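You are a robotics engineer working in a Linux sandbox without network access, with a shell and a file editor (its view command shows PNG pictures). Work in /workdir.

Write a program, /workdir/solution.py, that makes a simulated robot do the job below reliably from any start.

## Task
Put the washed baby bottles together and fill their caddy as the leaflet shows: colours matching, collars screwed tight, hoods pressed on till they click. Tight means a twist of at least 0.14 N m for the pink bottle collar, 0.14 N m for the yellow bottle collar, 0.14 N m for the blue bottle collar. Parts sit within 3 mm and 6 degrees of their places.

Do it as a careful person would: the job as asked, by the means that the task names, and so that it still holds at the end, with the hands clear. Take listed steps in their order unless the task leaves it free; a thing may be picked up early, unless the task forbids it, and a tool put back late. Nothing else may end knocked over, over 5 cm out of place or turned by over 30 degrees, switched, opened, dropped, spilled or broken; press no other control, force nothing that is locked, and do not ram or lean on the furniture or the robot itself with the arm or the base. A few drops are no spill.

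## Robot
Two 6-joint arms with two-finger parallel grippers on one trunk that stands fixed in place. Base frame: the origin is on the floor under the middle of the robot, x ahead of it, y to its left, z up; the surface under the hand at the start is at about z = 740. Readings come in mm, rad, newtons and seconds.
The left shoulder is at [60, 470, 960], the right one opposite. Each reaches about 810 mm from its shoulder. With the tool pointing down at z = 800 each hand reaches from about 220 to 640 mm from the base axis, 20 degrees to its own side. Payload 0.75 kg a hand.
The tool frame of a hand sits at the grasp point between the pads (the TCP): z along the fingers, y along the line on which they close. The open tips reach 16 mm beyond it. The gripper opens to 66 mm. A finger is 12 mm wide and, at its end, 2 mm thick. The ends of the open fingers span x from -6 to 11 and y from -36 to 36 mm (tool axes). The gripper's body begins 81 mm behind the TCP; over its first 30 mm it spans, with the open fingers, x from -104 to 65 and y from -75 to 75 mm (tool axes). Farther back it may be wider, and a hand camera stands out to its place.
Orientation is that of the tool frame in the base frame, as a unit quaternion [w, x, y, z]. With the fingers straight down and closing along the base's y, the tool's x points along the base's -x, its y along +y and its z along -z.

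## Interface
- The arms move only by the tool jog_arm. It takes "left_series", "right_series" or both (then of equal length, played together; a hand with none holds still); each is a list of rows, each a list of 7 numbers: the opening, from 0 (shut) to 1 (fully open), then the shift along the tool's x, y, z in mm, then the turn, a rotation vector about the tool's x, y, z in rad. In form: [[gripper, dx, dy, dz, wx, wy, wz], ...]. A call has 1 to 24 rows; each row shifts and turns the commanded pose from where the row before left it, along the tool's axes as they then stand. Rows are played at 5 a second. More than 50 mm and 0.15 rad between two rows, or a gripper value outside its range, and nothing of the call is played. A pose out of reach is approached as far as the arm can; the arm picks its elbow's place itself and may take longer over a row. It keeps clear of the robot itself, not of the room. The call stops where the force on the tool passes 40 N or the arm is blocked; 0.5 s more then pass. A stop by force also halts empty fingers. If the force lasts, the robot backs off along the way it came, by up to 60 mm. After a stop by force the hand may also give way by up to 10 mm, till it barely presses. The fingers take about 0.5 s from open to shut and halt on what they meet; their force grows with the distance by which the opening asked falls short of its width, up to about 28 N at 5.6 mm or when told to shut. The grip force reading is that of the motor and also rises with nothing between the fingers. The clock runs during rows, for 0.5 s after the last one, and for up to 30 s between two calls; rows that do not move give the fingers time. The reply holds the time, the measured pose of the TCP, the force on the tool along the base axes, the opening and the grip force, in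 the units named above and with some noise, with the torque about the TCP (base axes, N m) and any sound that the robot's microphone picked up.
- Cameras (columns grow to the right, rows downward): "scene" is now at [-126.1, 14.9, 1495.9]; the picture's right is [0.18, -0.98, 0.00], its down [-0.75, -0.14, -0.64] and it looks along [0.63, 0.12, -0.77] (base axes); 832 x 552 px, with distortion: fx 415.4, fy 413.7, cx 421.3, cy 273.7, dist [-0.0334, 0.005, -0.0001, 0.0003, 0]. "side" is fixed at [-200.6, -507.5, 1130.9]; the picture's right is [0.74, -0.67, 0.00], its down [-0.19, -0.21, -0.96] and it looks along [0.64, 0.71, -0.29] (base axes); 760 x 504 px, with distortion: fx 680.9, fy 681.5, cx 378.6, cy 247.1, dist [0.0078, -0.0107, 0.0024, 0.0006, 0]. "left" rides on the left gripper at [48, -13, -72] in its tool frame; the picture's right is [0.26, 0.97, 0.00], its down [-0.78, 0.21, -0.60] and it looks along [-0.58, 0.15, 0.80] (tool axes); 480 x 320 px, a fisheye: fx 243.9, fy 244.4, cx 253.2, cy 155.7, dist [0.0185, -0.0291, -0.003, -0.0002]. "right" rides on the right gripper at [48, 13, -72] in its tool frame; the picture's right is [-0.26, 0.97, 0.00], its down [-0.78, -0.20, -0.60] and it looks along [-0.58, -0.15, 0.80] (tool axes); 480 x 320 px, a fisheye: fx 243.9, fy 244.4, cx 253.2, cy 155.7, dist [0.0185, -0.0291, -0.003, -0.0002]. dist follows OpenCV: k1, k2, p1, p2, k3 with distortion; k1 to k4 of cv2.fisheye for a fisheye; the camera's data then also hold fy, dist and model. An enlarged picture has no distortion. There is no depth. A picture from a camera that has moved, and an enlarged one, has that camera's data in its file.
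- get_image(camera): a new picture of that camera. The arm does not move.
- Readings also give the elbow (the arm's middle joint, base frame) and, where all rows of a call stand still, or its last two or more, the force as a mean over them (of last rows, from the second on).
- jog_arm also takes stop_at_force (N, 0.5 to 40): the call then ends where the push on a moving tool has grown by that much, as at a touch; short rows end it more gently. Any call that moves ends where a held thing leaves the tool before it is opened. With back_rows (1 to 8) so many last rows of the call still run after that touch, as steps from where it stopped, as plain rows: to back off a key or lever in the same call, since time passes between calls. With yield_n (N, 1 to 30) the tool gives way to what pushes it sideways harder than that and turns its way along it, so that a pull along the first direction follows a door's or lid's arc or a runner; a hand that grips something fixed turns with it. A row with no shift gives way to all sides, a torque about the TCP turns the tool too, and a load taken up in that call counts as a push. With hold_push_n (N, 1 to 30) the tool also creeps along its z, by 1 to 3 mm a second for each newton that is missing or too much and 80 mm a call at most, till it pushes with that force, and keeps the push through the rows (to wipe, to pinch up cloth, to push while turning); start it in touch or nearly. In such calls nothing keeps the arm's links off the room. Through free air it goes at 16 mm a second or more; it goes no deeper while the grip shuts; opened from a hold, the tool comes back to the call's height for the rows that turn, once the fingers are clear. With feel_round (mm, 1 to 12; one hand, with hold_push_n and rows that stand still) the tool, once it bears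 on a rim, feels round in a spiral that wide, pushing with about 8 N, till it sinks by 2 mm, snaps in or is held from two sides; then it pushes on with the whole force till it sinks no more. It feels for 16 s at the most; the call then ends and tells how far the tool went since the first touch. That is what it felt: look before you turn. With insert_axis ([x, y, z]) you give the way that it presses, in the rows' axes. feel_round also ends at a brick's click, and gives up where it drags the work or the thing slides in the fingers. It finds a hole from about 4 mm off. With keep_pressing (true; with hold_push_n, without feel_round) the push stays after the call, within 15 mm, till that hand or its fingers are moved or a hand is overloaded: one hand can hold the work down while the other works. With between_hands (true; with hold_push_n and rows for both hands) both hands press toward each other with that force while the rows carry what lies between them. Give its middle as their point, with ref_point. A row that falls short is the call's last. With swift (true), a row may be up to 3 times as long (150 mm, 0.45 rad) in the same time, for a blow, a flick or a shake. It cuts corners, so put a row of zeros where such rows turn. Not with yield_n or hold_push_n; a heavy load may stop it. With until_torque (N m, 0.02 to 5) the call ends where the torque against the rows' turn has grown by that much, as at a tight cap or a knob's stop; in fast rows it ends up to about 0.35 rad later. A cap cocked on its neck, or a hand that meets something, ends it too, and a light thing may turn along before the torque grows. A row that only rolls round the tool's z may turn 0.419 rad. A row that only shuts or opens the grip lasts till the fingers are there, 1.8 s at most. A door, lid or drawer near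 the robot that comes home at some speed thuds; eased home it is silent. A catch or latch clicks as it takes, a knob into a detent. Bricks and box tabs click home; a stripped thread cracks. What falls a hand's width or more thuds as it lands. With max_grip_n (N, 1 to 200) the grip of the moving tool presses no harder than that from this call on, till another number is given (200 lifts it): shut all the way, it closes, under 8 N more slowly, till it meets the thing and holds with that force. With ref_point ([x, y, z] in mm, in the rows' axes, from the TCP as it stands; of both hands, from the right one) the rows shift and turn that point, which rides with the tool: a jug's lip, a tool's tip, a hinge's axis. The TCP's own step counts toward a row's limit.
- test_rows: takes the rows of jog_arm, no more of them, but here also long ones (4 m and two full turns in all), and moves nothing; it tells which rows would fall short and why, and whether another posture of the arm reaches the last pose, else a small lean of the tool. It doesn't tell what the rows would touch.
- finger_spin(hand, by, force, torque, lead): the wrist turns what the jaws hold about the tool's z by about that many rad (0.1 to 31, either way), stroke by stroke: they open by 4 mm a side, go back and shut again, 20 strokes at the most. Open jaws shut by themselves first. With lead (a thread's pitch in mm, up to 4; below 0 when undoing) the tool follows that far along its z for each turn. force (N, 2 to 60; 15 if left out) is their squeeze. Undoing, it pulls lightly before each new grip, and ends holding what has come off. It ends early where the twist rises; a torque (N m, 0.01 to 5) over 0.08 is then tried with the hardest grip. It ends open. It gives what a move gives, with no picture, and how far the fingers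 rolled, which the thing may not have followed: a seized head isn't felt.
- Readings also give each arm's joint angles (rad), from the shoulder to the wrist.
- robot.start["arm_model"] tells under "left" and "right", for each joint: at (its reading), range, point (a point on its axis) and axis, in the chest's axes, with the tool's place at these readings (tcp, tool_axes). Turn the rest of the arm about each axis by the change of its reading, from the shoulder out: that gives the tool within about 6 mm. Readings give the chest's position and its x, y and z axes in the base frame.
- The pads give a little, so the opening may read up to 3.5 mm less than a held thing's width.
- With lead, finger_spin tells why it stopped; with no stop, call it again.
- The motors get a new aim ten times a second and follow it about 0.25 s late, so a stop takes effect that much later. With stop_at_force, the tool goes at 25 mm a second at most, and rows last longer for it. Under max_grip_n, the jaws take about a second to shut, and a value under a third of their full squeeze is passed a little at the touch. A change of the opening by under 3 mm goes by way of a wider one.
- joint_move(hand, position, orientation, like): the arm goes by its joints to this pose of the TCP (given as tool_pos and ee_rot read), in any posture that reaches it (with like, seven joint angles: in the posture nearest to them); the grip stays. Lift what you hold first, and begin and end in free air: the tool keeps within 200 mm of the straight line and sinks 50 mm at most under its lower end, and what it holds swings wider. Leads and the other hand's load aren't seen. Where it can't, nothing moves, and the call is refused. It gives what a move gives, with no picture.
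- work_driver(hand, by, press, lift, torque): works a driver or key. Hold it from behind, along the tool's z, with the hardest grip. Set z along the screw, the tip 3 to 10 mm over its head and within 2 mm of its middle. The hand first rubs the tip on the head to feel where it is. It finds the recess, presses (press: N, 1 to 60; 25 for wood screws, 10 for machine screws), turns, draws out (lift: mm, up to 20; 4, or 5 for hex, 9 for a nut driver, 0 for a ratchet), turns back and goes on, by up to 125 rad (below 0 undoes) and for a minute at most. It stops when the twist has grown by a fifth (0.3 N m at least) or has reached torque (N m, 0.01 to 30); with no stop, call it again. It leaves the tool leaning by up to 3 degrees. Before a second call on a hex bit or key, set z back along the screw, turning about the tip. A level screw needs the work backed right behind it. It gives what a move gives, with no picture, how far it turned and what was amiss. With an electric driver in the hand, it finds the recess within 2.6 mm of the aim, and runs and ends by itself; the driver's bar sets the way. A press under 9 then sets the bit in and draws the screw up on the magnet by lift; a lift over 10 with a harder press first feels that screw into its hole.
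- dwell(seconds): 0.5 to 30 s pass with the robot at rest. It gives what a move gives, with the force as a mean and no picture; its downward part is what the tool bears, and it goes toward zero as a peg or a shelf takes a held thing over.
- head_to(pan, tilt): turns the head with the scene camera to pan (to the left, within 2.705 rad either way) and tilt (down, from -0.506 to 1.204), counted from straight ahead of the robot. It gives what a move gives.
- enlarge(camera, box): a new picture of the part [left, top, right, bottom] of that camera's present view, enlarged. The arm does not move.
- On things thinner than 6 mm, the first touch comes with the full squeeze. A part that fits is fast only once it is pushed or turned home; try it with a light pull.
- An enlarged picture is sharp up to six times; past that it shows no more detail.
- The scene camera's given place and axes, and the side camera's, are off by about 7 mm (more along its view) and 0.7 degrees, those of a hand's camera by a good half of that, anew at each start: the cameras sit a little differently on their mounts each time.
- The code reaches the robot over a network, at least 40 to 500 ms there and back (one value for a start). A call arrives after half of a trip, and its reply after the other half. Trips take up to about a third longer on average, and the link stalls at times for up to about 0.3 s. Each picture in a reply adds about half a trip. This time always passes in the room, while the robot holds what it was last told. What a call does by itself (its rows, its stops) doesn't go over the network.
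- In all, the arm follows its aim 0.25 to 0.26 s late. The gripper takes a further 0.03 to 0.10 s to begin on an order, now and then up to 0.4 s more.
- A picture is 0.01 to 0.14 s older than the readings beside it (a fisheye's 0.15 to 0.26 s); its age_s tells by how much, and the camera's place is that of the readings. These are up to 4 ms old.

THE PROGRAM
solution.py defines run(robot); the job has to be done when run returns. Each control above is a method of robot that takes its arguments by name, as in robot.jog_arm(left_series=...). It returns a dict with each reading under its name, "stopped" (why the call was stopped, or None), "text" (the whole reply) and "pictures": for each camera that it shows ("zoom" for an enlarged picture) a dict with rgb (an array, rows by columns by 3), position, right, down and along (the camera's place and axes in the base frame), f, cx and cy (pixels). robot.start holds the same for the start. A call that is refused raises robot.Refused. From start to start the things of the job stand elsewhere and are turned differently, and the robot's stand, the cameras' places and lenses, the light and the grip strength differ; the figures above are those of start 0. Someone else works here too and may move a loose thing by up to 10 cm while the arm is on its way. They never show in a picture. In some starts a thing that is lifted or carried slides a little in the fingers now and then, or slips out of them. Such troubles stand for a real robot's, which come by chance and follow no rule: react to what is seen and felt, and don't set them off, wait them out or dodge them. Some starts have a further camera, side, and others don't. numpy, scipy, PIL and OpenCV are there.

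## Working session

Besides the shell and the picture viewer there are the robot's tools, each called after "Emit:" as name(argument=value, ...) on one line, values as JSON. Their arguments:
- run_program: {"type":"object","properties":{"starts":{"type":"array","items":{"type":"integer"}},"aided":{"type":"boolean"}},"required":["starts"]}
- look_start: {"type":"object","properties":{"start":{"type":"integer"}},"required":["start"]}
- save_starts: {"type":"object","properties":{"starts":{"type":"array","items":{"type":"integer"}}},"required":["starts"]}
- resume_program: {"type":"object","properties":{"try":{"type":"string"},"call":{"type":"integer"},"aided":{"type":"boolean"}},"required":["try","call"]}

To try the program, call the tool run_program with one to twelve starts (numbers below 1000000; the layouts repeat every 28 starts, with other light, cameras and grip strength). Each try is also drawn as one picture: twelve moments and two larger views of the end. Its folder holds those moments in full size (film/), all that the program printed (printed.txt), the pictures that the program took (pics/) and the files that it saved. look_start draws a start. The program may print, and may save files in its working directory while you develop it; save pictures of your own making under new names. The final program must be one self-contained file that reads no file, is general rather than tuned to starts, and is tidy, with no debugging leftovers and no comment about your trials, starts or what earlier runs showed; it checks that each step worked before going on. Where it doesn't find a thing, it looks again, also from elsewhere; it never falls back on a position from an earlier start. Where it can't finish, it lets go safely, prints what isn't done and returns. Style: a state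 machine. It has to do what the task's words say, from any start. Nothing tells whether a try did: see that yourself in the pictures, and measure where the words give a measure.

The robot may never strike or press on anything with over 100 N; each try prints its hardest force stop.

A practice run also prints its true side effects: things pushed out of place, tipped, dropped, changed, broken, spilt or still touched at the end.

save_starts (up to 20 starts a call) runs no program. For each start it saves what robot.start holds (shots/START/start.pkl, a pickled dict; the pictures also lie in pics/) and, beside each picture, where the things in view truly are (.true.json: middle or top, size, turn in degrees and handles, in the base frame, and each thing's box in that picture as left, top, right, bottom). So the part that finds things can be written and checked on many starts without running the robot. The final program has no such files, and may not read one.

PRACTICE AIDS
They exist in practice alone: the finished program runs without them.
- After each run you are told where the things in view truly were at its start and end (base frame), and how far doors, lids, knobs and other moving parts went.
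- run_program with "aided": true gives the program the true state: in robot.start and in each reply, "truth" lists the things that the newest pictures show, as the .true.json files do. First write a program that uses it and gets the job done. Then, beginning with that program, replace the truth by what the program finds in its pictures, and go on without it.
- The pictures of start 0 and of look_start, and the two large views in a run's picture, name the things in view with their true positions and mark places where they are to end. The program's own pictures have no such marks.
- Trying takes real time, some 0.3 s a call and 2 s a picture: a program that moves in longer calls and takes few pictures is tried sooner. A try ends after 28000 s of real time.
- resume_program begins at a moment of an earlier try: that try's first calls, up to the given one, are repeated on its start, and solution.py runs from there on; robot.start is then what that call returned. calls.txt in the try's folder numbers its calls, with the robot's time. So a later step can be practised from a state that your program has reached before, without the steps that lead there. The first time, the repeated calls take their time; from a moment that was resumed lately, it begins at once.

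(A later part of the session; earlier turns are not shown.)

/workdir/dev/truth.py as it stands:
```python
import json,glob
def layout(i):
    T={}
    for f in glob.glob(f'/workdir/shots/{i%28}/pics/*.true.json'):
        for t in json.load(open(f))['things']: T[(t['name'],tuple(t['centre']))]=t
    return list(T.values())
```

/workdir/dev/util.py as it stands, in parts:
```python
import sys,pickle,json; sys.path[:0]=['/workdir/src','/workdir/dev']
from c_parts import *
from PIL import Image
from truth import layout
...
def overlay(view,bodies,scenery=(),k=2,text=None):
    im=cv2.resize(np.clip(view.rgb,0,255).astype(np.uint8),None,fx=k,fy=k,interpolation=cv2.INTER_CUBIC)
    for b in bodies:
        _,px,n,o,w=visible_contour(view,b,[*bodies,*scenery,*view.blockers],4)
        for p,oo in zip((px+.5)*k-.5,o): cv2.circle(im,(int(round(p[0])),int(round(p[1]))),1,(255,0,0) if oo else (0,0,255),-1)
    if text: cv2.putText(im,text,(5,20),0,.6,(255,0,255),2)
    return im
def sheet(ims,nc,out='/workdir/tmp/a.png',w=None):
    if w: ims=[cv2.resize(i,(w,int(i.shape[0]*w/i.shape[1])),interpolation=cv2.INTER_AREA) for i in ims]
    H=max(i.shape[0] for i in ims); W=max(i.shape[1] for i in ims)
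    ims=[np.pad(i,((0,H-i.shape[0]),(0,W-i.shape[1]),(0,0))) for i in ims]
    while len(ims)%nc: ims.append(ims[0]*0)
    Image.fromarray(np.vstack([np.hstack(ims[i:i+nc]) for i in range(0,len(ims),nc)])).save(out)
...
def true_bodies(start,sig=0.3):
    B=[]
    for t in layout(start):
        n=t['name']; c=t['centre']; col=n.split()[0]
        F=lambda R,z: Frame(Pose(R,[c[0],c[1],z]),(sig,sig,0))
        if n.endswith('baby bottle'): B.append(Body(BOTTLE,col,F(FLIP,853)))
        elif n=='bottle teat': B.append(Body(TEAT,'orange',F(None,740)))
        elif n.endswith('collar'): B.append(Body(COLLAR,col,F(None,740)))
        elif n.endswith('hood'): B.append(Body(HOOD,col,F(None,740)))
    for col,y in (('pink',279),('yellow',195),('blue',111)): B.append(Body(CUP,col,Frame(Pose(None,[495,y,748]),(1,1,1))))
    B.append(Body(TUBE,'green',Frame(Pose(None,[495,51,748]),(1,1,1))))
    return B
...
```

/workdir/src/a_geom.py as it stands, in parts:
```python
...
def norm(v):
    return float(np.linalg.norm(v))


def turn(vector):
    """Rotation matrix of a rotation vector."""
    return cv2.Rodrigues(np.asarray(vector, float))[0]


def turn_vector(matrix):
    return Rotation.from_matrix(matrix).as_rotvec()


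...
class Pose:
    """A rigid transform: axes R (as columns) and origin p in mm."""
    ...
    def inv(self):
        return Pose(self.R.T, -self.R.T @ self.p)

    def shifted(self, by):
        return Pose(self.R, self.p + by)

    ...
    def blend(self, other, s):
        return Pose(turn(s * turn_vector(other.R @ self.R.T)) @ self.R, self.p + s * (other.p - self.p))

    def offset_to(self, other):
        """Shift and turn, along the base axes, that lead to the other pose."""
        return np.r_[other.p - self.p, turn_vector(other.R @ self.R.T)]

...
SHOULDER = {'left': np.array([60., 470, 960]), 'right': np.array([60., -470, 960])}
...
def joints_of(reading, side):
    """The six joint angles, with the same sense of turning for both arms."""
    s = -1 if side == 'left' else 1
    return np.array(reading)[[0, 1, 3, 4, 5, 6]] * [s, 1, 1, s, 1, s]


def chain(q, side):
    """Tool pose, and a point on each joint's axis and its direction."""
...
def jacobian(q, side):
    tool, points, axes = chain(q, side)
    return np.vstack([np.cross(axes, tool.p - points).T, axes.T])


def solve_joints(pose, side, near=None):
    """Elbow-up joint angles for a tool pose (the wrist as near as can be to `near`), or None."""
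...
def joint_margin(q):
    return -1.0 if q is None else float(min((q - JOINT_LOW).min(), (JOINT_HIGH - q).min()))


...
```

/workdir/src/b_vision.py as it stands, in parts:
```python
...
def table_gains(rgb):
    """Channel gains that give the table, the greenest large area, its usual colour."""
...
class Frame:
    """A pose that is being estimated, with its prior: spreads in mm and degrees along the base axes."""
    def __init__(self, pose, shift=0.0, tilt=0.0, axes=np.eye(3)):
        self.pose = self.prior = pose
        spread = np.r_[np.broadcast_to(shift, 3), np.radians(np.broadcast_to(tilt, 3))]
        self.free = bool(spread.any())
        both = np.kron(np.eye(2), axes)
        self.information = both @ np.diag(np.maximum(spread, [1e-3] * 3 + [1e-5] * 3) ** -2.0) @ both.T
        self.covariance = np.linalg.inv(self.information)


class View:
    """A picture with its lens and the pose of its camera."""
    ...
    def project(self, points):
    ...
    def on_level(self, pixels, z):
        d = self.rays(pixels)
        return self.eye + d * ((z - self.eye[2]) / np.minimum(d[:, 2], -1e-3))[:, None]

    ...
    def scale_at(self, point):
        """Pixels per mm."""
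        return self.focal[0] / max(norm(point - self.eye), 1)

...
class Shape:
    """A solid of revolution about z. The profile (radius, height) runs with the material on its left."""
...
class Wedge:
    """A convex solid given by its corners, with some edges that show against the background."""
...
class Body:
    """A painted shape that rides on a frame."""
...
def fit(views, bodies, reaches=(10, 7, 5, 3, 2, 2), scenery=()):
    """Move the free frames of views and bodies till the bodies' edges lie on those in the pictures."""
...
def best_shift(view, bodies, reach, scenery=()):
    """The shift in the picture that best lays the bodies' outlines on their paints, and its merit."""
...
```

```bash
cd /workdir
python3 - <<'E'
import re
s=open('/workdir/src/b_vision.py').read()
s=s.replace('''        self.information = both @ np.diag(np.maximum(spread, [1e-3] * 3 + [1e-5] * 3) ** -2.0) @ both.T
        self.covariance = np.linalg.inv(self.information)
''','''        self.covariance = both @ np.diag(np.maximum(spread, [1e-3] * 3 + [1e-5] * 3) ** 2) @ both.T
        self.information = np.linalg.inv(self.covariance)

    @classmethod
    def with_covariance(cls, pose, covariance):
        frame = cls(pose, 1.0)
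        frame.covariance, frame.information = covariance, np.linalg.inv(covariance)
        return frame
''')
open('/workdir/src/b_vision.py','w').write(s)
E
cat > src/c_parts.py <<'E'
from b_vision import *


# ------------------------------------------------------------- the bottle set

TABLE = 740.0
PLATE = 8.0
COLOURS = ('pink', 'yellow', 'blue')
UPSIDE_DOWN = turn(X * np.pi)

SHAPES = {
    'bottle': Shape([(0, 0), (23.2, 0), (26, 4.2), (26.1, 10.3), (26.1, 76.6), (19, 89), (19, 105), (15, 105),
                     (15, 89), (0, 89)], white=(0, 1, 2, 4, 5, 6, 7, 8), unseen=(7, 8)),
    'teat': Shape([(0, 0), (13.5, 0), (13.5, 3.3), (18.5, 3.3), (18.5, 5.7), (13.5, 5.9), (13.5, 16.2), (10.2, 22.6),
                   (5, 26.4), (5.4, 34.5), (3.6, 39), (0, 39)], unseen=(0, 1)),
    'collar': Shape([(20, 13.5), (20, 0), (23.6, 0), (23.6, 15), (18.8, 15), (18.8, 20.2), (17.6, 21.5), (14.4, 21.5),
                     (14.4, 13.5), (20, 13.5)], unseen=(0,)),
    'hood': Shape([(0, 0), (22.4, 0), (21.4, 33.8), (16, 42), (0, 42)]),
    'brush': Shape([(0, 0), (6.5, 0), (6.5, 62), (3.5, 70), (1.3, 70), (1.3, 83), (6.5, 84), (3, 114), (0, 114)],
                   white=(4, 5, 6, 7), unseen=(3, 4, 5, 6, 7)),
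    'cup': Shape([(30, 0), (31.9, 0), (31.9, 31), (30.5, 32), (27.1, 27), (27, 0), (30, 0)]),
    'tube': Shape([(10, 0), (11.5, 0), (11.5, 30), (9.8, 31), (7.8, 28), (7.8, 0), (10, 0)]),
    'socket': Shape([(10, 0), (11, 0), (11, 25), (8.5, 25), (8.5, 0), (10, 0)]),
}
# Places along the caddy, counted from its middle cup toward the pink one.
CADDY_PLACES = {'pink': 85.7, 'yellow': 0.0, 'blue': -85.7, 'green': -145.3}


def finger_shapes(sign):
    """The tapered blade and the knuckle of one finger, in tool axes with the jaws shut."""
    mirror = [1, sign, 1]
    blade = [(7.7, 0, 17.1), (-2.1, 0, 17.1), (7.7, 2.2, 17.1), (-2.1, 2.2, 17.1),
             (22.5, 6.7, -55), (-27.3, 6.7, -55), (22.5, 31.9, -55), (-27.3, 31.9, -55)]
    knuckle = [(x, y, z) for x in (-27, 30) for y in (5, 38) for z in (-30, -75)]
    return (Wedge(np.array(blade) * mirror, [(0, 1, 1), (1, 5, 0.5), (2, 6, 0.45)]),
            Wedge(np.array(knuckle) * mirror))


FINGERS = {sign: finger_shapes(sign) for sign in (-1, 1)}


def finger_bodies(frame, tool, width):
    """Both fingers, riding on a frame in which the tool has the given pose."""
    return [Body(shape, 'black', frame, tool @ Pose(None, [0, sign * width / 2, 0]))
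            for sign in (-1, 1) for shape in FINGERS[sign]]
E
cat > src/d_arm.py <<'E'
from c_parts import *


# ------------------------------------------------------------------ the arms

class Trouble(Exception):
    """A step did not work out."""


def pose_of(reply, side):
    w, x, y, z = reply[side + '_ee_rot']
    return Pose(Rotation.from_quat([x, y, z, w]).as_matrix(), reply[side + '_tool_pos'])


def eased(count):
    """Shares of a way, one for each row, slow at both ends."""
    s = np.arange(1, count + 1) / count
    return 0.35 * s + 0.65 * (1 - np.cos(np.pi * s)) / 2


class Arm:
    """One arm. Poses are true ones: a filter learns from the hand camera how the readings are off."""

    OFFSET_SPREAD = np.r_[np.radians([1.5, 1.5, 1.5, 4, 3, 3]), 5, 5, 4]
    PLAY_SPREAD = np.r_[np.radians([0.1, 0.12, 0.2, 0.45, 0.5, 0.4]), 0.7, 0.7, 0.8]
    FRICTION = np.array([2.0, 7.0, 5.0, 3.0, 3.5, 3.0]) * 1e-3

    def __init__(self, link, side):
        self.link, self.side = link, side
        self.errors = np.zeros(18)
        self.covariance = np.diag(np.r_[self.OFFSET_SPREAD, self.PLAY_SPREAD] ** 2)
        self.read(link.robot.start)
        self.aim, self.aim_known = self.reading, False
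        self.goal = self.q
        self.grip = min(self.width / 66.0, 1.0)
        self.lag_trim = np.zeros((2, 6))
        self.mount = self.held = self.in_hand = None

    def read(self, reply):
        if self.side + '_tool_pos' not in reply:
            return
        self.reading = pose_of(reply, self.side)
        self.q = joints_of(reply[self.side + '_joint angles'], self.side)
        J = jacobian(self.q, self.side) * np.array([1, 1, 1, 60, 60, 60])[:, None]
        rest = chain(self.q, self.side)[0].offset_to(self.reading) * [1, 1, 1, 60, 60, 60]
        self.q = self.q + np.linalg.solve(J.T @ J + 300 * np.eye(6), J.T @ rest)
        self.width = reply[self.side + '_grip_width']
        self.squeeze = reply[self.side + '_finger_force']
        self.force = np.array(reply[self.side + '_contact_force'])
        self.moment = np.array(reply[self.side + '_moment'])

    # -- the model of the true arm

    @property
    def error(self):
        return self.errors[:9] + self.errors[9:]

    def pose_at(self, q):
        return chain(q + self.error[:6], self.side)[0].shifted(self.error[6:])

    @property
    def pose(self):
        return self.pose_at(self.q)

    def joints_for(self, pose, near=None):
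        """The readings at which the tool truly has this pose, or None."""
        q = solve_joints(pose.shifted(-self.error[6:]), self.side, None if near is None else near + self.error[:6])
        return None if q is None else q - self.error[:6]

    def reaches(self, pose, margin=0.04, near=None):
        q = self.joints_for(pose, near)
        return joint_margin(q) > margin and q[2] > 0.4

    def forget_play(self, keep):
        scale = np.r_[np.ones(9), np.full(9, keep)]
        self.errors *= scale
        self.covariance = self.covariance * np.outer(scale, scale)
        self.covariance[9:, 9:] += (1 - keep ** 2) * np.diag(self.PLAY_SPREAD ** 2)

    def camera_sensitivity(self, q):
        _, points, axes = chain(q + self.error[:6], self.side)
        eye = (self.pose_at(q) @ self.mount).p - self.error[6:]
        J = np.hstack([np.vstack([np.cross(axes, eye - points).T, axes.T]), np.eye(6)[:, :3]])
        return np.hstack([J, J])

    def camera_frame(self):
        """Where the hand camera is thought to be, and how surely."""
        J = self.camera_sensitivity(self.q)
        return Frame.with_covariance(self.pose @ self.mount, J @ self.covariance @ J.T)

    def learn(self, q, camera, covariance=None):
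        """Take in a camera pose: a measured one with its covariance, or a frame fitted from camera_frame()."""
        for _ in range(1 if covariance is None else 0):
            pass
        before = self.errors.copy()
        for _ in range(3):
            J = self.camera_sensitivity(q)
            prior = J @ self.covariance @ J.T
            gain = self.covariance @ J.T @ np.linalg.inv(prior + (0 if covariance is None else covariance))
            miss = (self.pose_at(q) @ self.mount).offset_to(camera.pose) + J @ (self.errors - before)
            self.errors = before + gain @ miss
        told = prior - camera.covariance if covariance is None else prior + covariance
        self.covariance = self.covariance - gain @ told @ gain.T

    # -- moving

    def lag(self, q, direction):
        """How far each joint's command must lead it, given the way that it moves."""
        reach = norm((chain(q, self.side)[1][4] - SHOULDER[self.side])[:2]) / 500
        sag = np.array([0, -0.022 * reach, -0.005, 0, 0, 0])
        friction = self.FRICTION * [1, 1.8 * reach, 1, 1, 1, 1]
        trim = np.where(direction > 0, self.lag_trim[1], self.lag_trim[0])
        return sag + direction * friction + trim * np.abs(direction)

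    def play_rows(self, aims, grip=None, **options):
        """Send commanded poses as rows; True if they were all played."""
        self.grip = self.grip if grip is None else float(np.clip(grip, 0, 1))
        rows = []
        for aim in aims:
            step = self.aim.offset_to(aim)
            count = int(max(norm(step[:3]) / 48, norm(step[3:]) / 0.145)) + 1
            for part in [self.aim.blend(aim, (k + 1) / count) for k in range(count)]:
                local = self.aim.inv() @ part
                rows.append([self.grip, *map(float, local.p), *map(float, turn_vector(local.R))])
                self.aim = part
        for first in range(0, len(rows), 24):
            reply = self.link.call('jog_arm', **{self.side + '_series': rows[first:first + 24]}, **options)
            if reply['stopped']:
                self.lose_aim()
                return False
        return True

    def lose_aim(self):
        """After a stop the commanded pose is no longer known: take it to be where the tool rests."""
        self.aim = chain(self.q + self.lag(self.q, np.zeros(6)), self.side)[0]
        self.aim_known, self.goal = False, self.q

    def follow(self, joints, **options):
        """Move through joint readings, with the commands leading by the expected lag."""
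        aims, last = [], self.q
        direction = np.zeros(6)
        for k, q in enumerate(joints):
            ahead = joints[min(k + 1, len(joints) - 1)] - last
            direction = np.where(np.abs(ahead) > 1e-3, np.sign(ahead), direction)
            aims.append(chain(q + self.lag(q, direction), self.side)[0])
            last = np.where(np.abs(ahead) > 1e-3, q, last)
        self.goal = joints[-1]
        return self.play_rows(aims, **options)

    def line(self, target, speed=120.0, start=None, **options):
        """Move the tool along a straight line, at `speed` mm a second."""
        start = start or self.pose_at(self.goal)
        step = start.offset_to(target)
        length = max(norm(step[:3]), 220 * norm(step[3:]))
        self.forget_play(np.exp(-length / 250))
        joints, q = [], self.q
        for s in eased(max(2, int(np.ceil(5 * length / speed)))):
            q = self.joints_for(start.blend(target, s), q)
            if joint_margin(q) < 0:
                raise Trouble(f'the {self.side} hand cannot reach {np.round(target.p)}')
            joints.append(q)
        return self.follow(joints, **options)

    def swing_to(self, q):
        """Go by the joints to these readings, through free air."""
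        self.forget_play(np.exp(-norm(q - self.q) / 0.5))
        aim = chain(q + self.lag(q, np.sign(np.round(q - self.q, 2))), self.side)[0]
        x, y, z, w = map(float, Rotation.from_matrix(aim.R).as_quat())
        like = np.insert(joints_of(np.insert(q, 2, 0), self.side), 2, 0)
        reply = self.link.call('joint_move', hand=self.side, position=[float(v) for v in aim.p],
                               orientation=[w, x, y, z], like=[float(v) for v in like])
        self.aim, self.aim_known, self.goal = aim, True, q
        if reply['stopped']:
            self.lose_aim()
        return not reply['stopped']

    def settle(self, target, point=(0, 0, 0), across=0.6, along=1.5, rounds=8):
        """Creep to a pose till a point that rides on the tool is close to its place; True if it is."""
        goal = self.joints_for(target, self.q)
        if goal is None:
            raise Trouble(f'the {self.side} hand cannot reach {np.round(target.p)}')
        self.goal = goal
        for count in range(rounds + 1):
            miss = target(point) - self.pose(point)
            tilt = norm(self.pose.offset_to(target)[3:])
            if norm(miss[:2]) < across and abs(miss[2]) < along and tilt < 0.012:
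                return True
            if count == rounds:
                return False
            before, command = self.q, solve_joints(self.aim, self.side, self.q)
            if command is None:
                return False
            error = goal - self.q
            levers = np.maximum(np.linalg.norm(jacobian(self.q, self.side)[:2], axis=0), 80)
            levers[1] = max(levers[1], 450 * across / along)
            direction = np.sign(error) * (np.abs(error) * levers > 0.35 * across)
            fresh = goal + self.lag(goal, direction)
            further = command + error + 0.0005 * direction
            wanted = np.where(direction * fresh > direction * further, fresh, further)
            wanted = np.clip(np.where(direction == 0, command, wanted), goal - 0.07, goal + 0.05)
            if not self.play_rows([chain(command + s * (wanted - command), self.side)[0] for s in (0.5, 0.85, 1)]):
                return False
            moved = direction * (self.q - before) > 0.001
            seen = np.clip(wanted - self.q - self.lag(goal, direction), -0.004, 0.004)
            for row, sign in enumerate((-1, 1)):
                self.lag_trim[row] += np.where(moved & (direction == sign), 0.25 * seen, 0)
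            self.lag_trim = np.clip(self.lag_trim, -0.005, 0.005)

    def set_grip(self, width, rows=2, **options):
        return self.play_rows([self.aim] * rows, grip=width / 66.0, **options)


class Link:
    """The calls to the robot; it keeps both arms' readings up to date."""

    def __init__(self, robot):
        self.robot = robot
        self.arms = {side: Arm(self, side) for side in SHOULDER}
        self.heard = ''
        self.reply = robot.start

    def call(self, name, **arguments):
        try:
            reply = getattr(self.robot, name)(**arguments)
        except self.robot.Refused as refusal:
            raise Trouble(f'{name} was refused: {refusal}')
        for arm in self.arms.values():
            arm.read(reply)
        self.reply = reply
        return reply

    def picture(self, camera, box=None):
        if box is None:
            return self.call('get_image', camera=camera)['pictures'][camera]
        return self.call('enlarge', camera=camera, box=[int(round(v)) for v in box])['pictures']['zoom']
E
sed -i '/for _ in range(1 if covariance is None else 0):/,+1d' src/d_arm.py
cat > src/e_world.py <<'E'
from d_arm import *


# ------------------------------------------------------------ what is known

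class Part:
    """A part of the set. Its place is 'board', 'table', 'hand', 'caddy' or 'lost'."""

    def __init__(self, kind, colour, pose, place):
        self.kind, self.colour, self.pose, self.place = kind, colour, pose, place
        self.shape = SHAPES[kind]
        self.spread = 5.0

    def __str__(self):
        return self.kind if self.kind in ('teat', 'brush') else f'{self.colour} {self.kind}'

    @property
    def middle(self):
        return self.pose([0, 0, self.shape.height / 2])

    def body(self, frame=None, local=Pose()):
        return Body(self.shape, self.colour, frame or Frame(self.pose), local)


def standing(kind, xy):
    """The pose in which a part of this kind is laid out."""
    if kind == 'bottle':
        return Pose(UPSIDE_DOWN, [*xy[:2], TABLE + PLATE + SHAPES[kind].height])
    return Pose(None, [*xy[:2], TABLE + (PLATE if kind in ('brush', 'cup', 'tube') else 0)])


KINDS_BY_PAINT = {'pink': ('bottle', 'cup', 'collar', 'hood'), 'blue': ('bottle', 'cup', 'collar', 'hood'),
                  'yellow': ('bottle', 'cup', 'collar', 'hood', 'teat'), 'green': ('brush', 'tube')}
PAINTED_MIDDLE = {'bottle': 45, 'brush': 45, 'teat': 12}


def paint_of(kind, paint):
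    return 'orange' if kind == 'teat' else paint


def covered(view, body, grow=1.15):
    """The pixels that a body covers, as a mask."""
    mask = np.zeros(view.rgb.shape[:2], np.uint8)
    phi = np.linspace(0, 2 * np.pi, 16, endpoint=False)
    rings = [body.pose(np.column_stack([grow * r * np.cos(phi), grow * r * np.sin(phi), z + 0 * phi]))
             for r, z in body.shape.profile]
    for pair in zip(rings, rings[1:]):
        pixels = np.clip(view.project(np.vstack(pair)), -5000, 5000)
        cv2.fillConvexPoly(mask, cv2.convexHull(np.round(pixels).astype(np.int32)), 1)
    return mask


def try_body(view, shape, paint, pose, scenery, reach_mm=16.0, tilt=0.0):
    """Fit a shape that rests about at this pose; the fitted body, or None."""
    body = Body(shape, paint, Frame(pose))
    middle = pose([0, 0, shape.height / 2])
    scale = view.scale_at(middle)
    shift, merit = best_shift(view, [body], int(np.clip(reach_mm * scale, 5, 150)), scenery)
    if merit < 0.2:
        return None
    moved = view.on_level(view.project(middle) + shift, middle[2])[0]
    body.frame = Frame(Pose(None, moved), (8, 8, 0.3), (0, 0, tilt))
    body.local = Pose(pose.R, pose.p - middle)
    first = int(np.clip(4 * scale, 4, 10))
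    fit([view], [body], (first, 4, 3, 2), scenery)
    return body


def detect(view, inside):
    """The parts that stand as laid out in a picture, as (kind, paint, body)."""
    found = []
    for paint, kinds in KINDS_BY_PAINT.items():
        share = view.share(paint) if paint != 'yellow' else np.maximum(view.share(paint), view.share('orange'))
        mask = cv2.morphologyEx((share > 0.5).astype(np.uint8), cv2.MORPH_CLOSE, np.ones((3, 3), np.uint8))
        for _ in range(40):
            depth = cv2.distanceTransform(mask, cv2.DIST_L2, 3)
            v, u = np.unravel_index(depth.argmax(), depth.shape)
            spot = view.on_level([[u, v]], TABLE + 25)[0]
            scale = view.scale_at(spot)
            if depth[v, u] < max(3.0 * scale, 1.5):
                break
            trials = []
            for kind in kinds if inside(spot) else ():
                shape = SHAPES[kind]
                level = standing(kind, spot)([0, 0, PAINTED_MIDDLE.get(kind, shape.height / 2)])[2]
                pose = standing(kind, view.on_level([[u, v]], level)[0])
                socket = [Body(SHAPES['socket'], 'white', Frame(pose))] if kind == 'brush' else []
                body = try_body(view, shape, paint_of(kind, paint), pose, socket, max(1.2 * shape.radius, 18))
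                if body and body.match > 0.5 and body.support * 3 / scale > 2.5 * shape.radius:
                    trials.append((body.match * body.support ** 0.25, kind, body))
            cv2.circle(mask, (int(u), int(v)), int(depth[v, u] + 6 * scale), 0, -1)
            if trials:
                _, kind, body = max(trials, key=lambda t: t[0])
                found.append((kind, body.paint, body))
                mask &= 1 - covered(view, body)
    return found
E
cat > tmp/t2.py <<'E'
import sys; sys.path[:0]=['dev','src']
from util import *
from e_world import *
import time
ims=[]
for st in (0,3,10):
    L=pickle.load(open(f'runs/005_start{st}/log.pkl','rb')); g=table_gains(L[0][3]['rgb']); print(g)
    for h,tag,r,p in L[1:3]:
        t0=time.time(); v=View(p,table_gains(p['rgb'])); F=detect(v,lambda s:200<s[0]<720 and -280<s[1]<650)
        print(st,f'{time.time()-t0:.1f}s',table_gains(p['rgb']),' '.join(f'{c[0]}-{k}({b.pose.p[0]:.0f},{b.pose.p[1]:.0f}){b.match:.2f}' for k,c,b in F))
        ims.append(overlay(v,[b for _,_,b in F],k=1))
sheet(ims,2,w=760)
E
python3 - <<'E'
s=open('/workdir/dev/util.py').read()
s=s.replace("from c_parts import *","from c_parts import *\nBOTTLE,TEAT,COLLAR,HOOD,CUP,TUBE=[SHAPES[k] for k in 'bottle teat collar hood cup tube'.split()]")
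s=s.replace("('pink',279),('yellow',195),('blue',111)","('pink',281),('yellow',195.3),('blue',109.6)").replace("[495,51,748]","[495,50,748]")
open('/workdir/dev/util.py','w').write(s)
E
python3 tmp/t2.py
```

```text
[0.93 1.   1.1 ]
0 2.5s [0.95 1.   1.17] p-cup(496,289)0.88 p-bottle(390,494)0.75 p-cup(496,289)0.89 b-bottle(304,497)0.70 b-cup(497,118)0.75 y-cup(497,203)0.84 o-teat(336,276)0.97 o-teat(368,64)0.84 o-teat(413,186)0.85 y-bottle(474,490)0.74 g-tube(497,58)0.96 g-brush(471,427)0.60
0 2.2s [0.93 1.   1.13] p-hood(454,-143)0.97 p-collar(586,-56)0.88 b-hood(342,-150)0.97 b-cup(497,118)0.75 b-collar(448,-14)0.90 y-hood(583,-130)1.00 o-teat(413,186)0.93 y-cup(496,204)0.90 o-teat(369,64)0.89 y-collar(285,-18)0.97 g-tube(497,57)0.98
[0.93 1.   1.12]
3 1.9s [0.95 1.   1.22] p-cup(505,276)0.90 p-bottle(447,442)0.58 p-cup(505,276)0.91 b-bottle(363,432)0.72 b-cup(504,106)0.73 o-teat(351,128)0.98 y-cup(505,191)0.75 o-teat(421,253)0.92 y-bottle(532,454)0.51 g-brush(539,392)0.69
3 1.4s [0.94 1.   1.16] p-hood(469,-172)0.96 p-collar(528,-71)0.86 b-hood(341,-139)0.96 b-cup(505,106)0.70 b-collar(406,-44)0.91 y-hood(559,-187)0.96 y-cup(504,191)0.91 o-teat(351,128)0.91 y-collar(359,29)0.91 g-tube(504,45)0.93
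[0.98 1.   1.05]
10 1.4s [1.   1.   1.09] p-cup(504,279)0.93 p-bottle(517,484)0.61 b-bottle(443,441)0.88 b-cup(502,108)0.82 y-cup(503,194)0.95 o-teat(419,58)0.82 o-teat(410,237)0.96 g-brush(621,474)0.67
10 1.3s [0.99 1.   1.07] p-hood(481,-184)0.96 p-collar(603,-18)0.88 b-hood(290,-134)0.98 b-cup(502,108)0.78 b-collar(442,-65)0.91 y-hood(576,-139)0.99 y-cup(503,194)0.92 o-teat(419,58)0.92 y-collar(313,-33)0.93 g-tube(502,47)0.85
```

View /workdir/tmp/a.png

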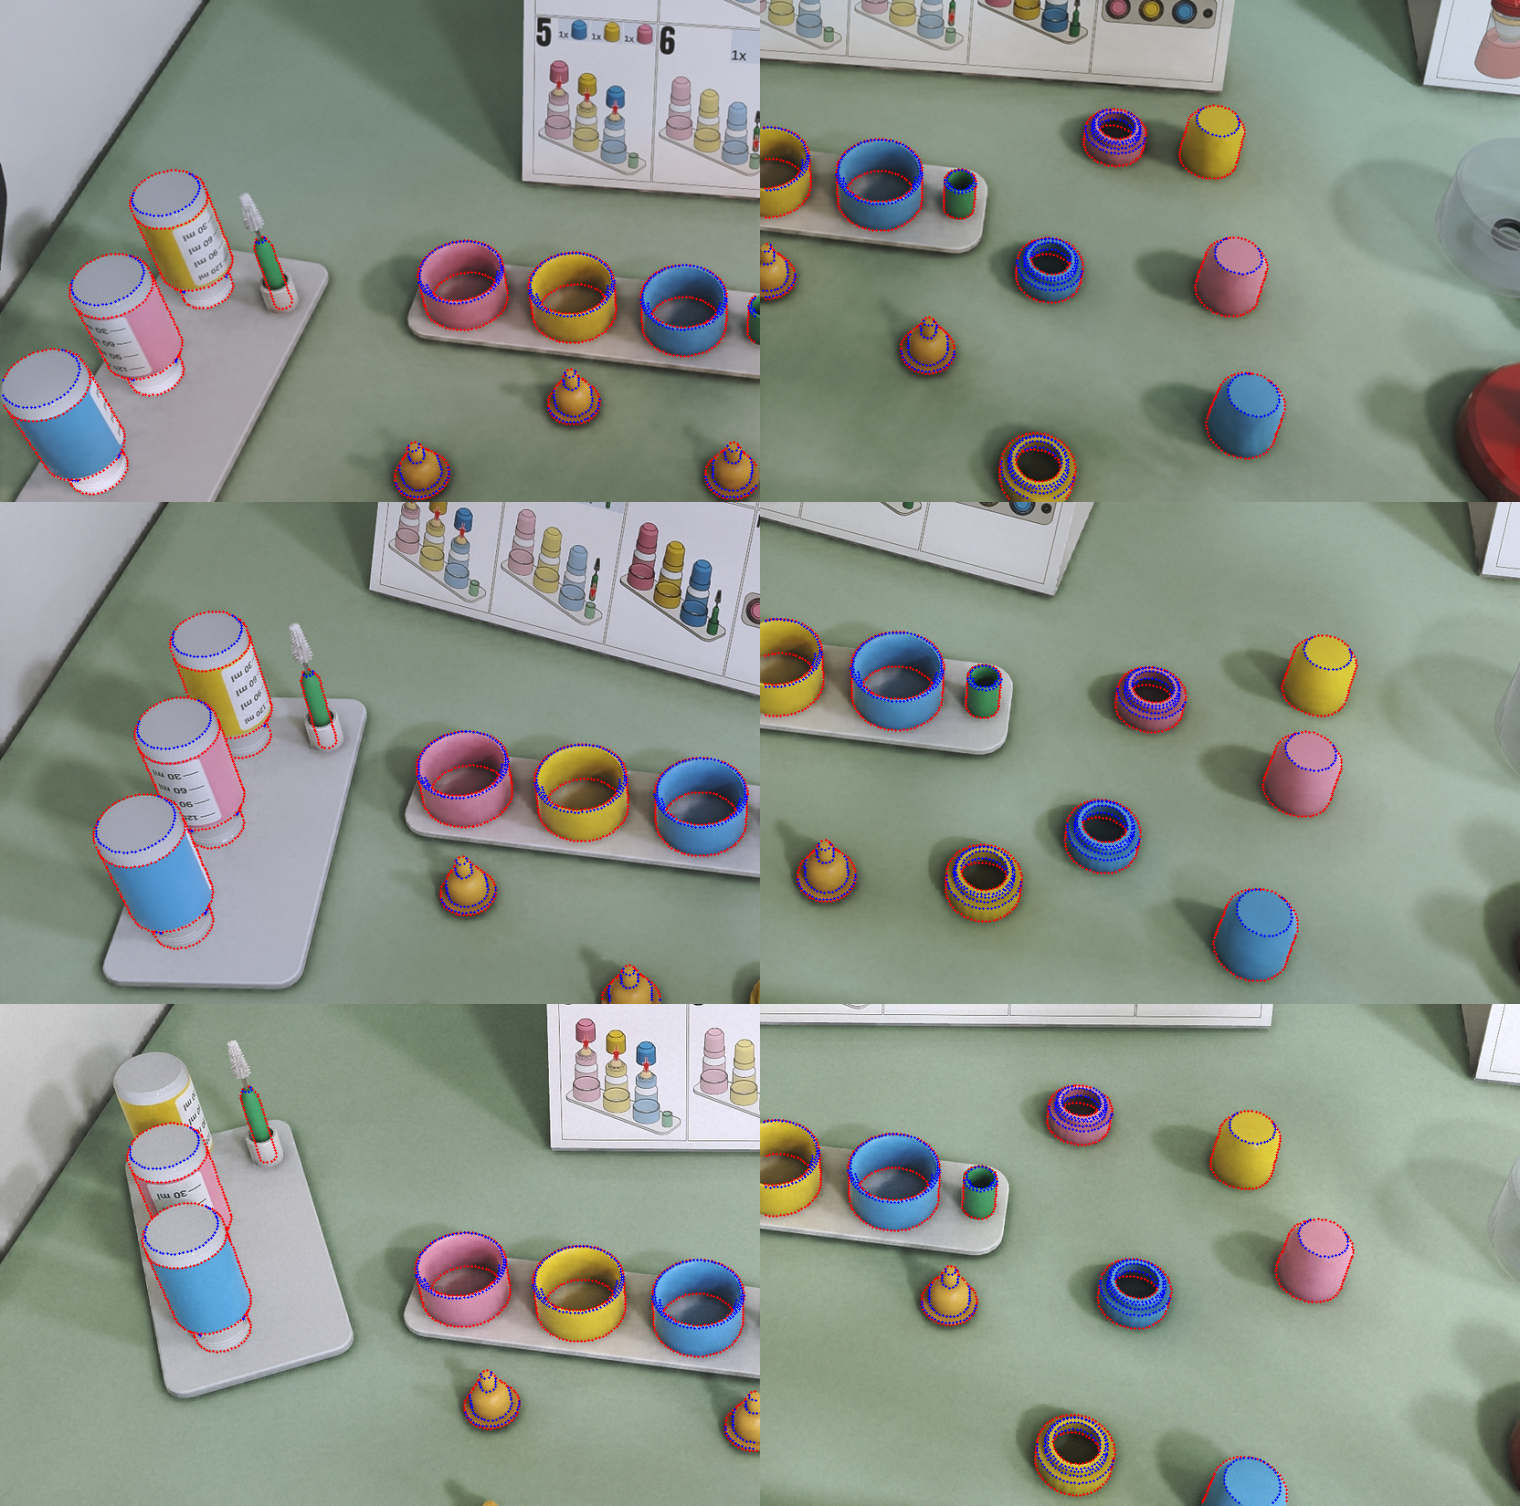

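```bash
cd /workdir && ls -R src dev tmp | head -80 && cat src/a_geom.py
```

```text
dev:
colours.py
fingerfit.py
kinfit.py
servo.py
shapefit.py
survey.py
survey_fit.py
truth.py
util.py

src:
__pycache__
a_geom.py
b_vision.py
c_parts.py
d_arm.py
e_world.py

src/__pycache__:
a_geom.cpython-313.pyc

tmp:
a.png
b.png
grid.py
k.py
m0.png
m1.png
m2.png
m3.png
m4.png
mont.py
right_grip0.5.png
right_grip0.png
right_grip1.png
right_zoom_grip0.5.png
right_zoom_grip0.png
right_zoom_grip1.png
survey_poses.pkl
t1.py
t2.py
tab.py
import numpy as np
import cv2
from scipy.linalg import block_diag
from scipy.spatial import ConvexHull
from scipy.spatial.transform import Rotation

X, Y, Z = np.eye(3)


# ---------------------------------------------------------------- geometry

def unit(v):
    v = np.asarray(v, float)
    return v / np.maximum(np.linalg.norm(v, axis=-1, keepdims=True), 1e-12)


def norm(v):
    return float(np.linalg.norm(v))


def turn(vector):
    """Rotation matrix of a rotation vector."""
    return cv2.Rodrigues(np.asarray(vector, float))[0]


def turn_vector(matrix):
    return Rotation.from_matrix(matrix).as_rotvec()


def swing(a, b):
    """The smallest rotation that takes direction a to direction b."""
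    c = np.cross(unit(a), unit(b))
    if norm(c) < 1e-9 and np.dot(a, b) < 0:
        return turn(np.pi * unit(np.cross(a, [0.6, 0.48, 0.64])))
    return turn(unit(c) * np.arctan2(norm(c), unit(a) @ unit(b)))


def angle_between(a, b):
    return float(np.arccos(np.clip(unit(a) @ unit(b), -1, 1)))


def wrap(angle):
    return (angle + np.pi) % (2 * np.pi) - np.pi


class Pose:
    """A rigid transform: axes R (as columns) and origin p in mm."""

    def __init__(self, R=None, p=(0, 0, 0)):
        self.R = np.eye(3) if R is None else np.array(R, float)
        self.p = np.array(p, float)

    def __matmul__(self, other):
        return Pose(self.R @ other.R, self.R @ other.p + self.p)

    def __call__(self, points):
        return np.asarray(points, float) @ self.R.T + self.p

    def inv(self):
        return Pose(self.R.T, -self.R.T @ self.p)

    def shifted(self, by):
        return Pose(self.R, self.p + by)

    def advanced(self, mm):
        return self.shifted(mm * self.z)

    def turned(self, R, about):
        return Pose(R @ self.R, R @ (self.p - about) + about)

    def blend(self, other, s):
        return Pose(turn(s * turn_vector(other.R @ self.R.T)) @ self.R, self.p + s * (other.p - self.p))

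    def offset_to(self, other):
        """Shift and turn, along the base axes, that lead to the other pose."""
        return np.r_[other.p - self.p, turn_vector(other.R @ self.R.T)]

    def nudged(self, offset):
        return Pose(turn(offset[3:]) @ self.R, self.p + offset[:3])

    @property
    def z(self):
        return self.R[:, 2]


# -------------------------------------------------------------- kinematics

SHOULDER = {'left': np.array([60., 470, 960]), 'right': np.array([60., -470, 960])}
UPPER_ARM = np.array([60., 0, 300])
FOREARM, HAND = 300.0, 200.0
JOINT_LOW = np.array([-3.054, -1.815, 0.035, -3.054, -1.832, -3.054])
JOINT_HIGH = np.array([3.054, 1.2217, 3.106, 3.054, 2.199, 3.054])
JOINT_AXES = (Z, Y, Y, X, Y, X)
TOOL_IN_WRIST = turn(Y * np.pi / 2)


def joints_of(reading, side):
    """The six joint angles, with the same sense of turning for both arms."""
    s = -1 if side == 'left' else 1
    return np.array(reading)[[0, 1, 3, 4, 5, 6]] * [s, 1, 1, s, 1, s]


def chain(q, side):
    """Tool pose, and a point on each joint's axis and its direction."""
    links = (0 * X, UPPER_ARM, FOREARM * X, 0 * X, HAND * X, 0 * X)
    R, p, points, axes = np.eye(3), SHOULDER[side], [], []
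    for angle, axis, link in zip(q - [0, 0, np.pi / 2, 0, 0, 0], JOINT_AXES, links):
        points.append(p)
        axes.append(R @ axis)
        R = R @ turn(axis * angle)
        p = p + R @ link
    return Pose(R @ TOOL_IN_WRIST, p), np.array(points), np.array(axes)


def jacobian(q, side):
    tool, points, axes = chain(q, side)
    return np.vstack([np.cross(axes, tool.p - points).T, axes.T])


def solve_joints(pose, side, near=None):
    """Elbow-up joint angles for a tool pose (the wrist as near as can be to `near`), or None."""
    w = pose.p - HAND * pose.z - SHOULDER[side]
    upper, span = norm(UPPER_ARM), norm(w)
    if not 60 < span < upper + FOREARM - 0.5:
        return None
    lean = np.arctan2(UPPER_ARM[0], UPPER_ARM[2])
    at_shoulder = np.arccos((upper ** 2 + span ** 2 - FOREARM ** 2) / (2 * upper * span))
    at_elbow = np.arccos((upper ** 2 + FOREARM ** 2 - span ** 2) / (2 * upper * FOREARM))
    q = np.array([np.arctan2(w[1], w[0]), np.arctan2(norm(w[:2]), w[2]) - at_shoulder - lean,
                  np.pi - at_elbow + lean, 0, 0, 0])
    M = (turn(Z * q[0]) @ turn(Y * (q[1] + q[2] - np.pi / 2))).T @ pose.R @ TOOL_IN_WRIST.T
    q[3:] = np.arctan2(M[1, 0], -M[2, 0]), np.arccos(np.clip(M[0, 0], -1, 1)), np.arctan2(M[0, 1], M[0, 2])
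    flipped = np.r_[q[:3], wrap(q[3] + np.pi), -q[4], wrap(q[5] + np.pi)]
    if near is None:
        return q if abs(q[3]) <= abs(flipped[3]) else flipped
    return min((q, flipped), key=lambda c: norm(c - near))


def joint_margin(q):
    return -1.0 if q is None else float(min((q - JOINT_LOW).min(), (JOINT_HIGH - q).min()))


def heading(point, side):
    d = np.asarray(point)[:2] - SHOULDER[side][:2]
    return float(np.arctan2(d[1], d[0]))


def pointing(yaw, lean=0.0, roll=0.0):
    """Tool axes: down, leaning toward the direction `yaw` by `lean`, the camera on the near side."""
    return turn(Z * yaw) @ turn(Y * (np.pi - lean)) @ turn(Z * roll)
```

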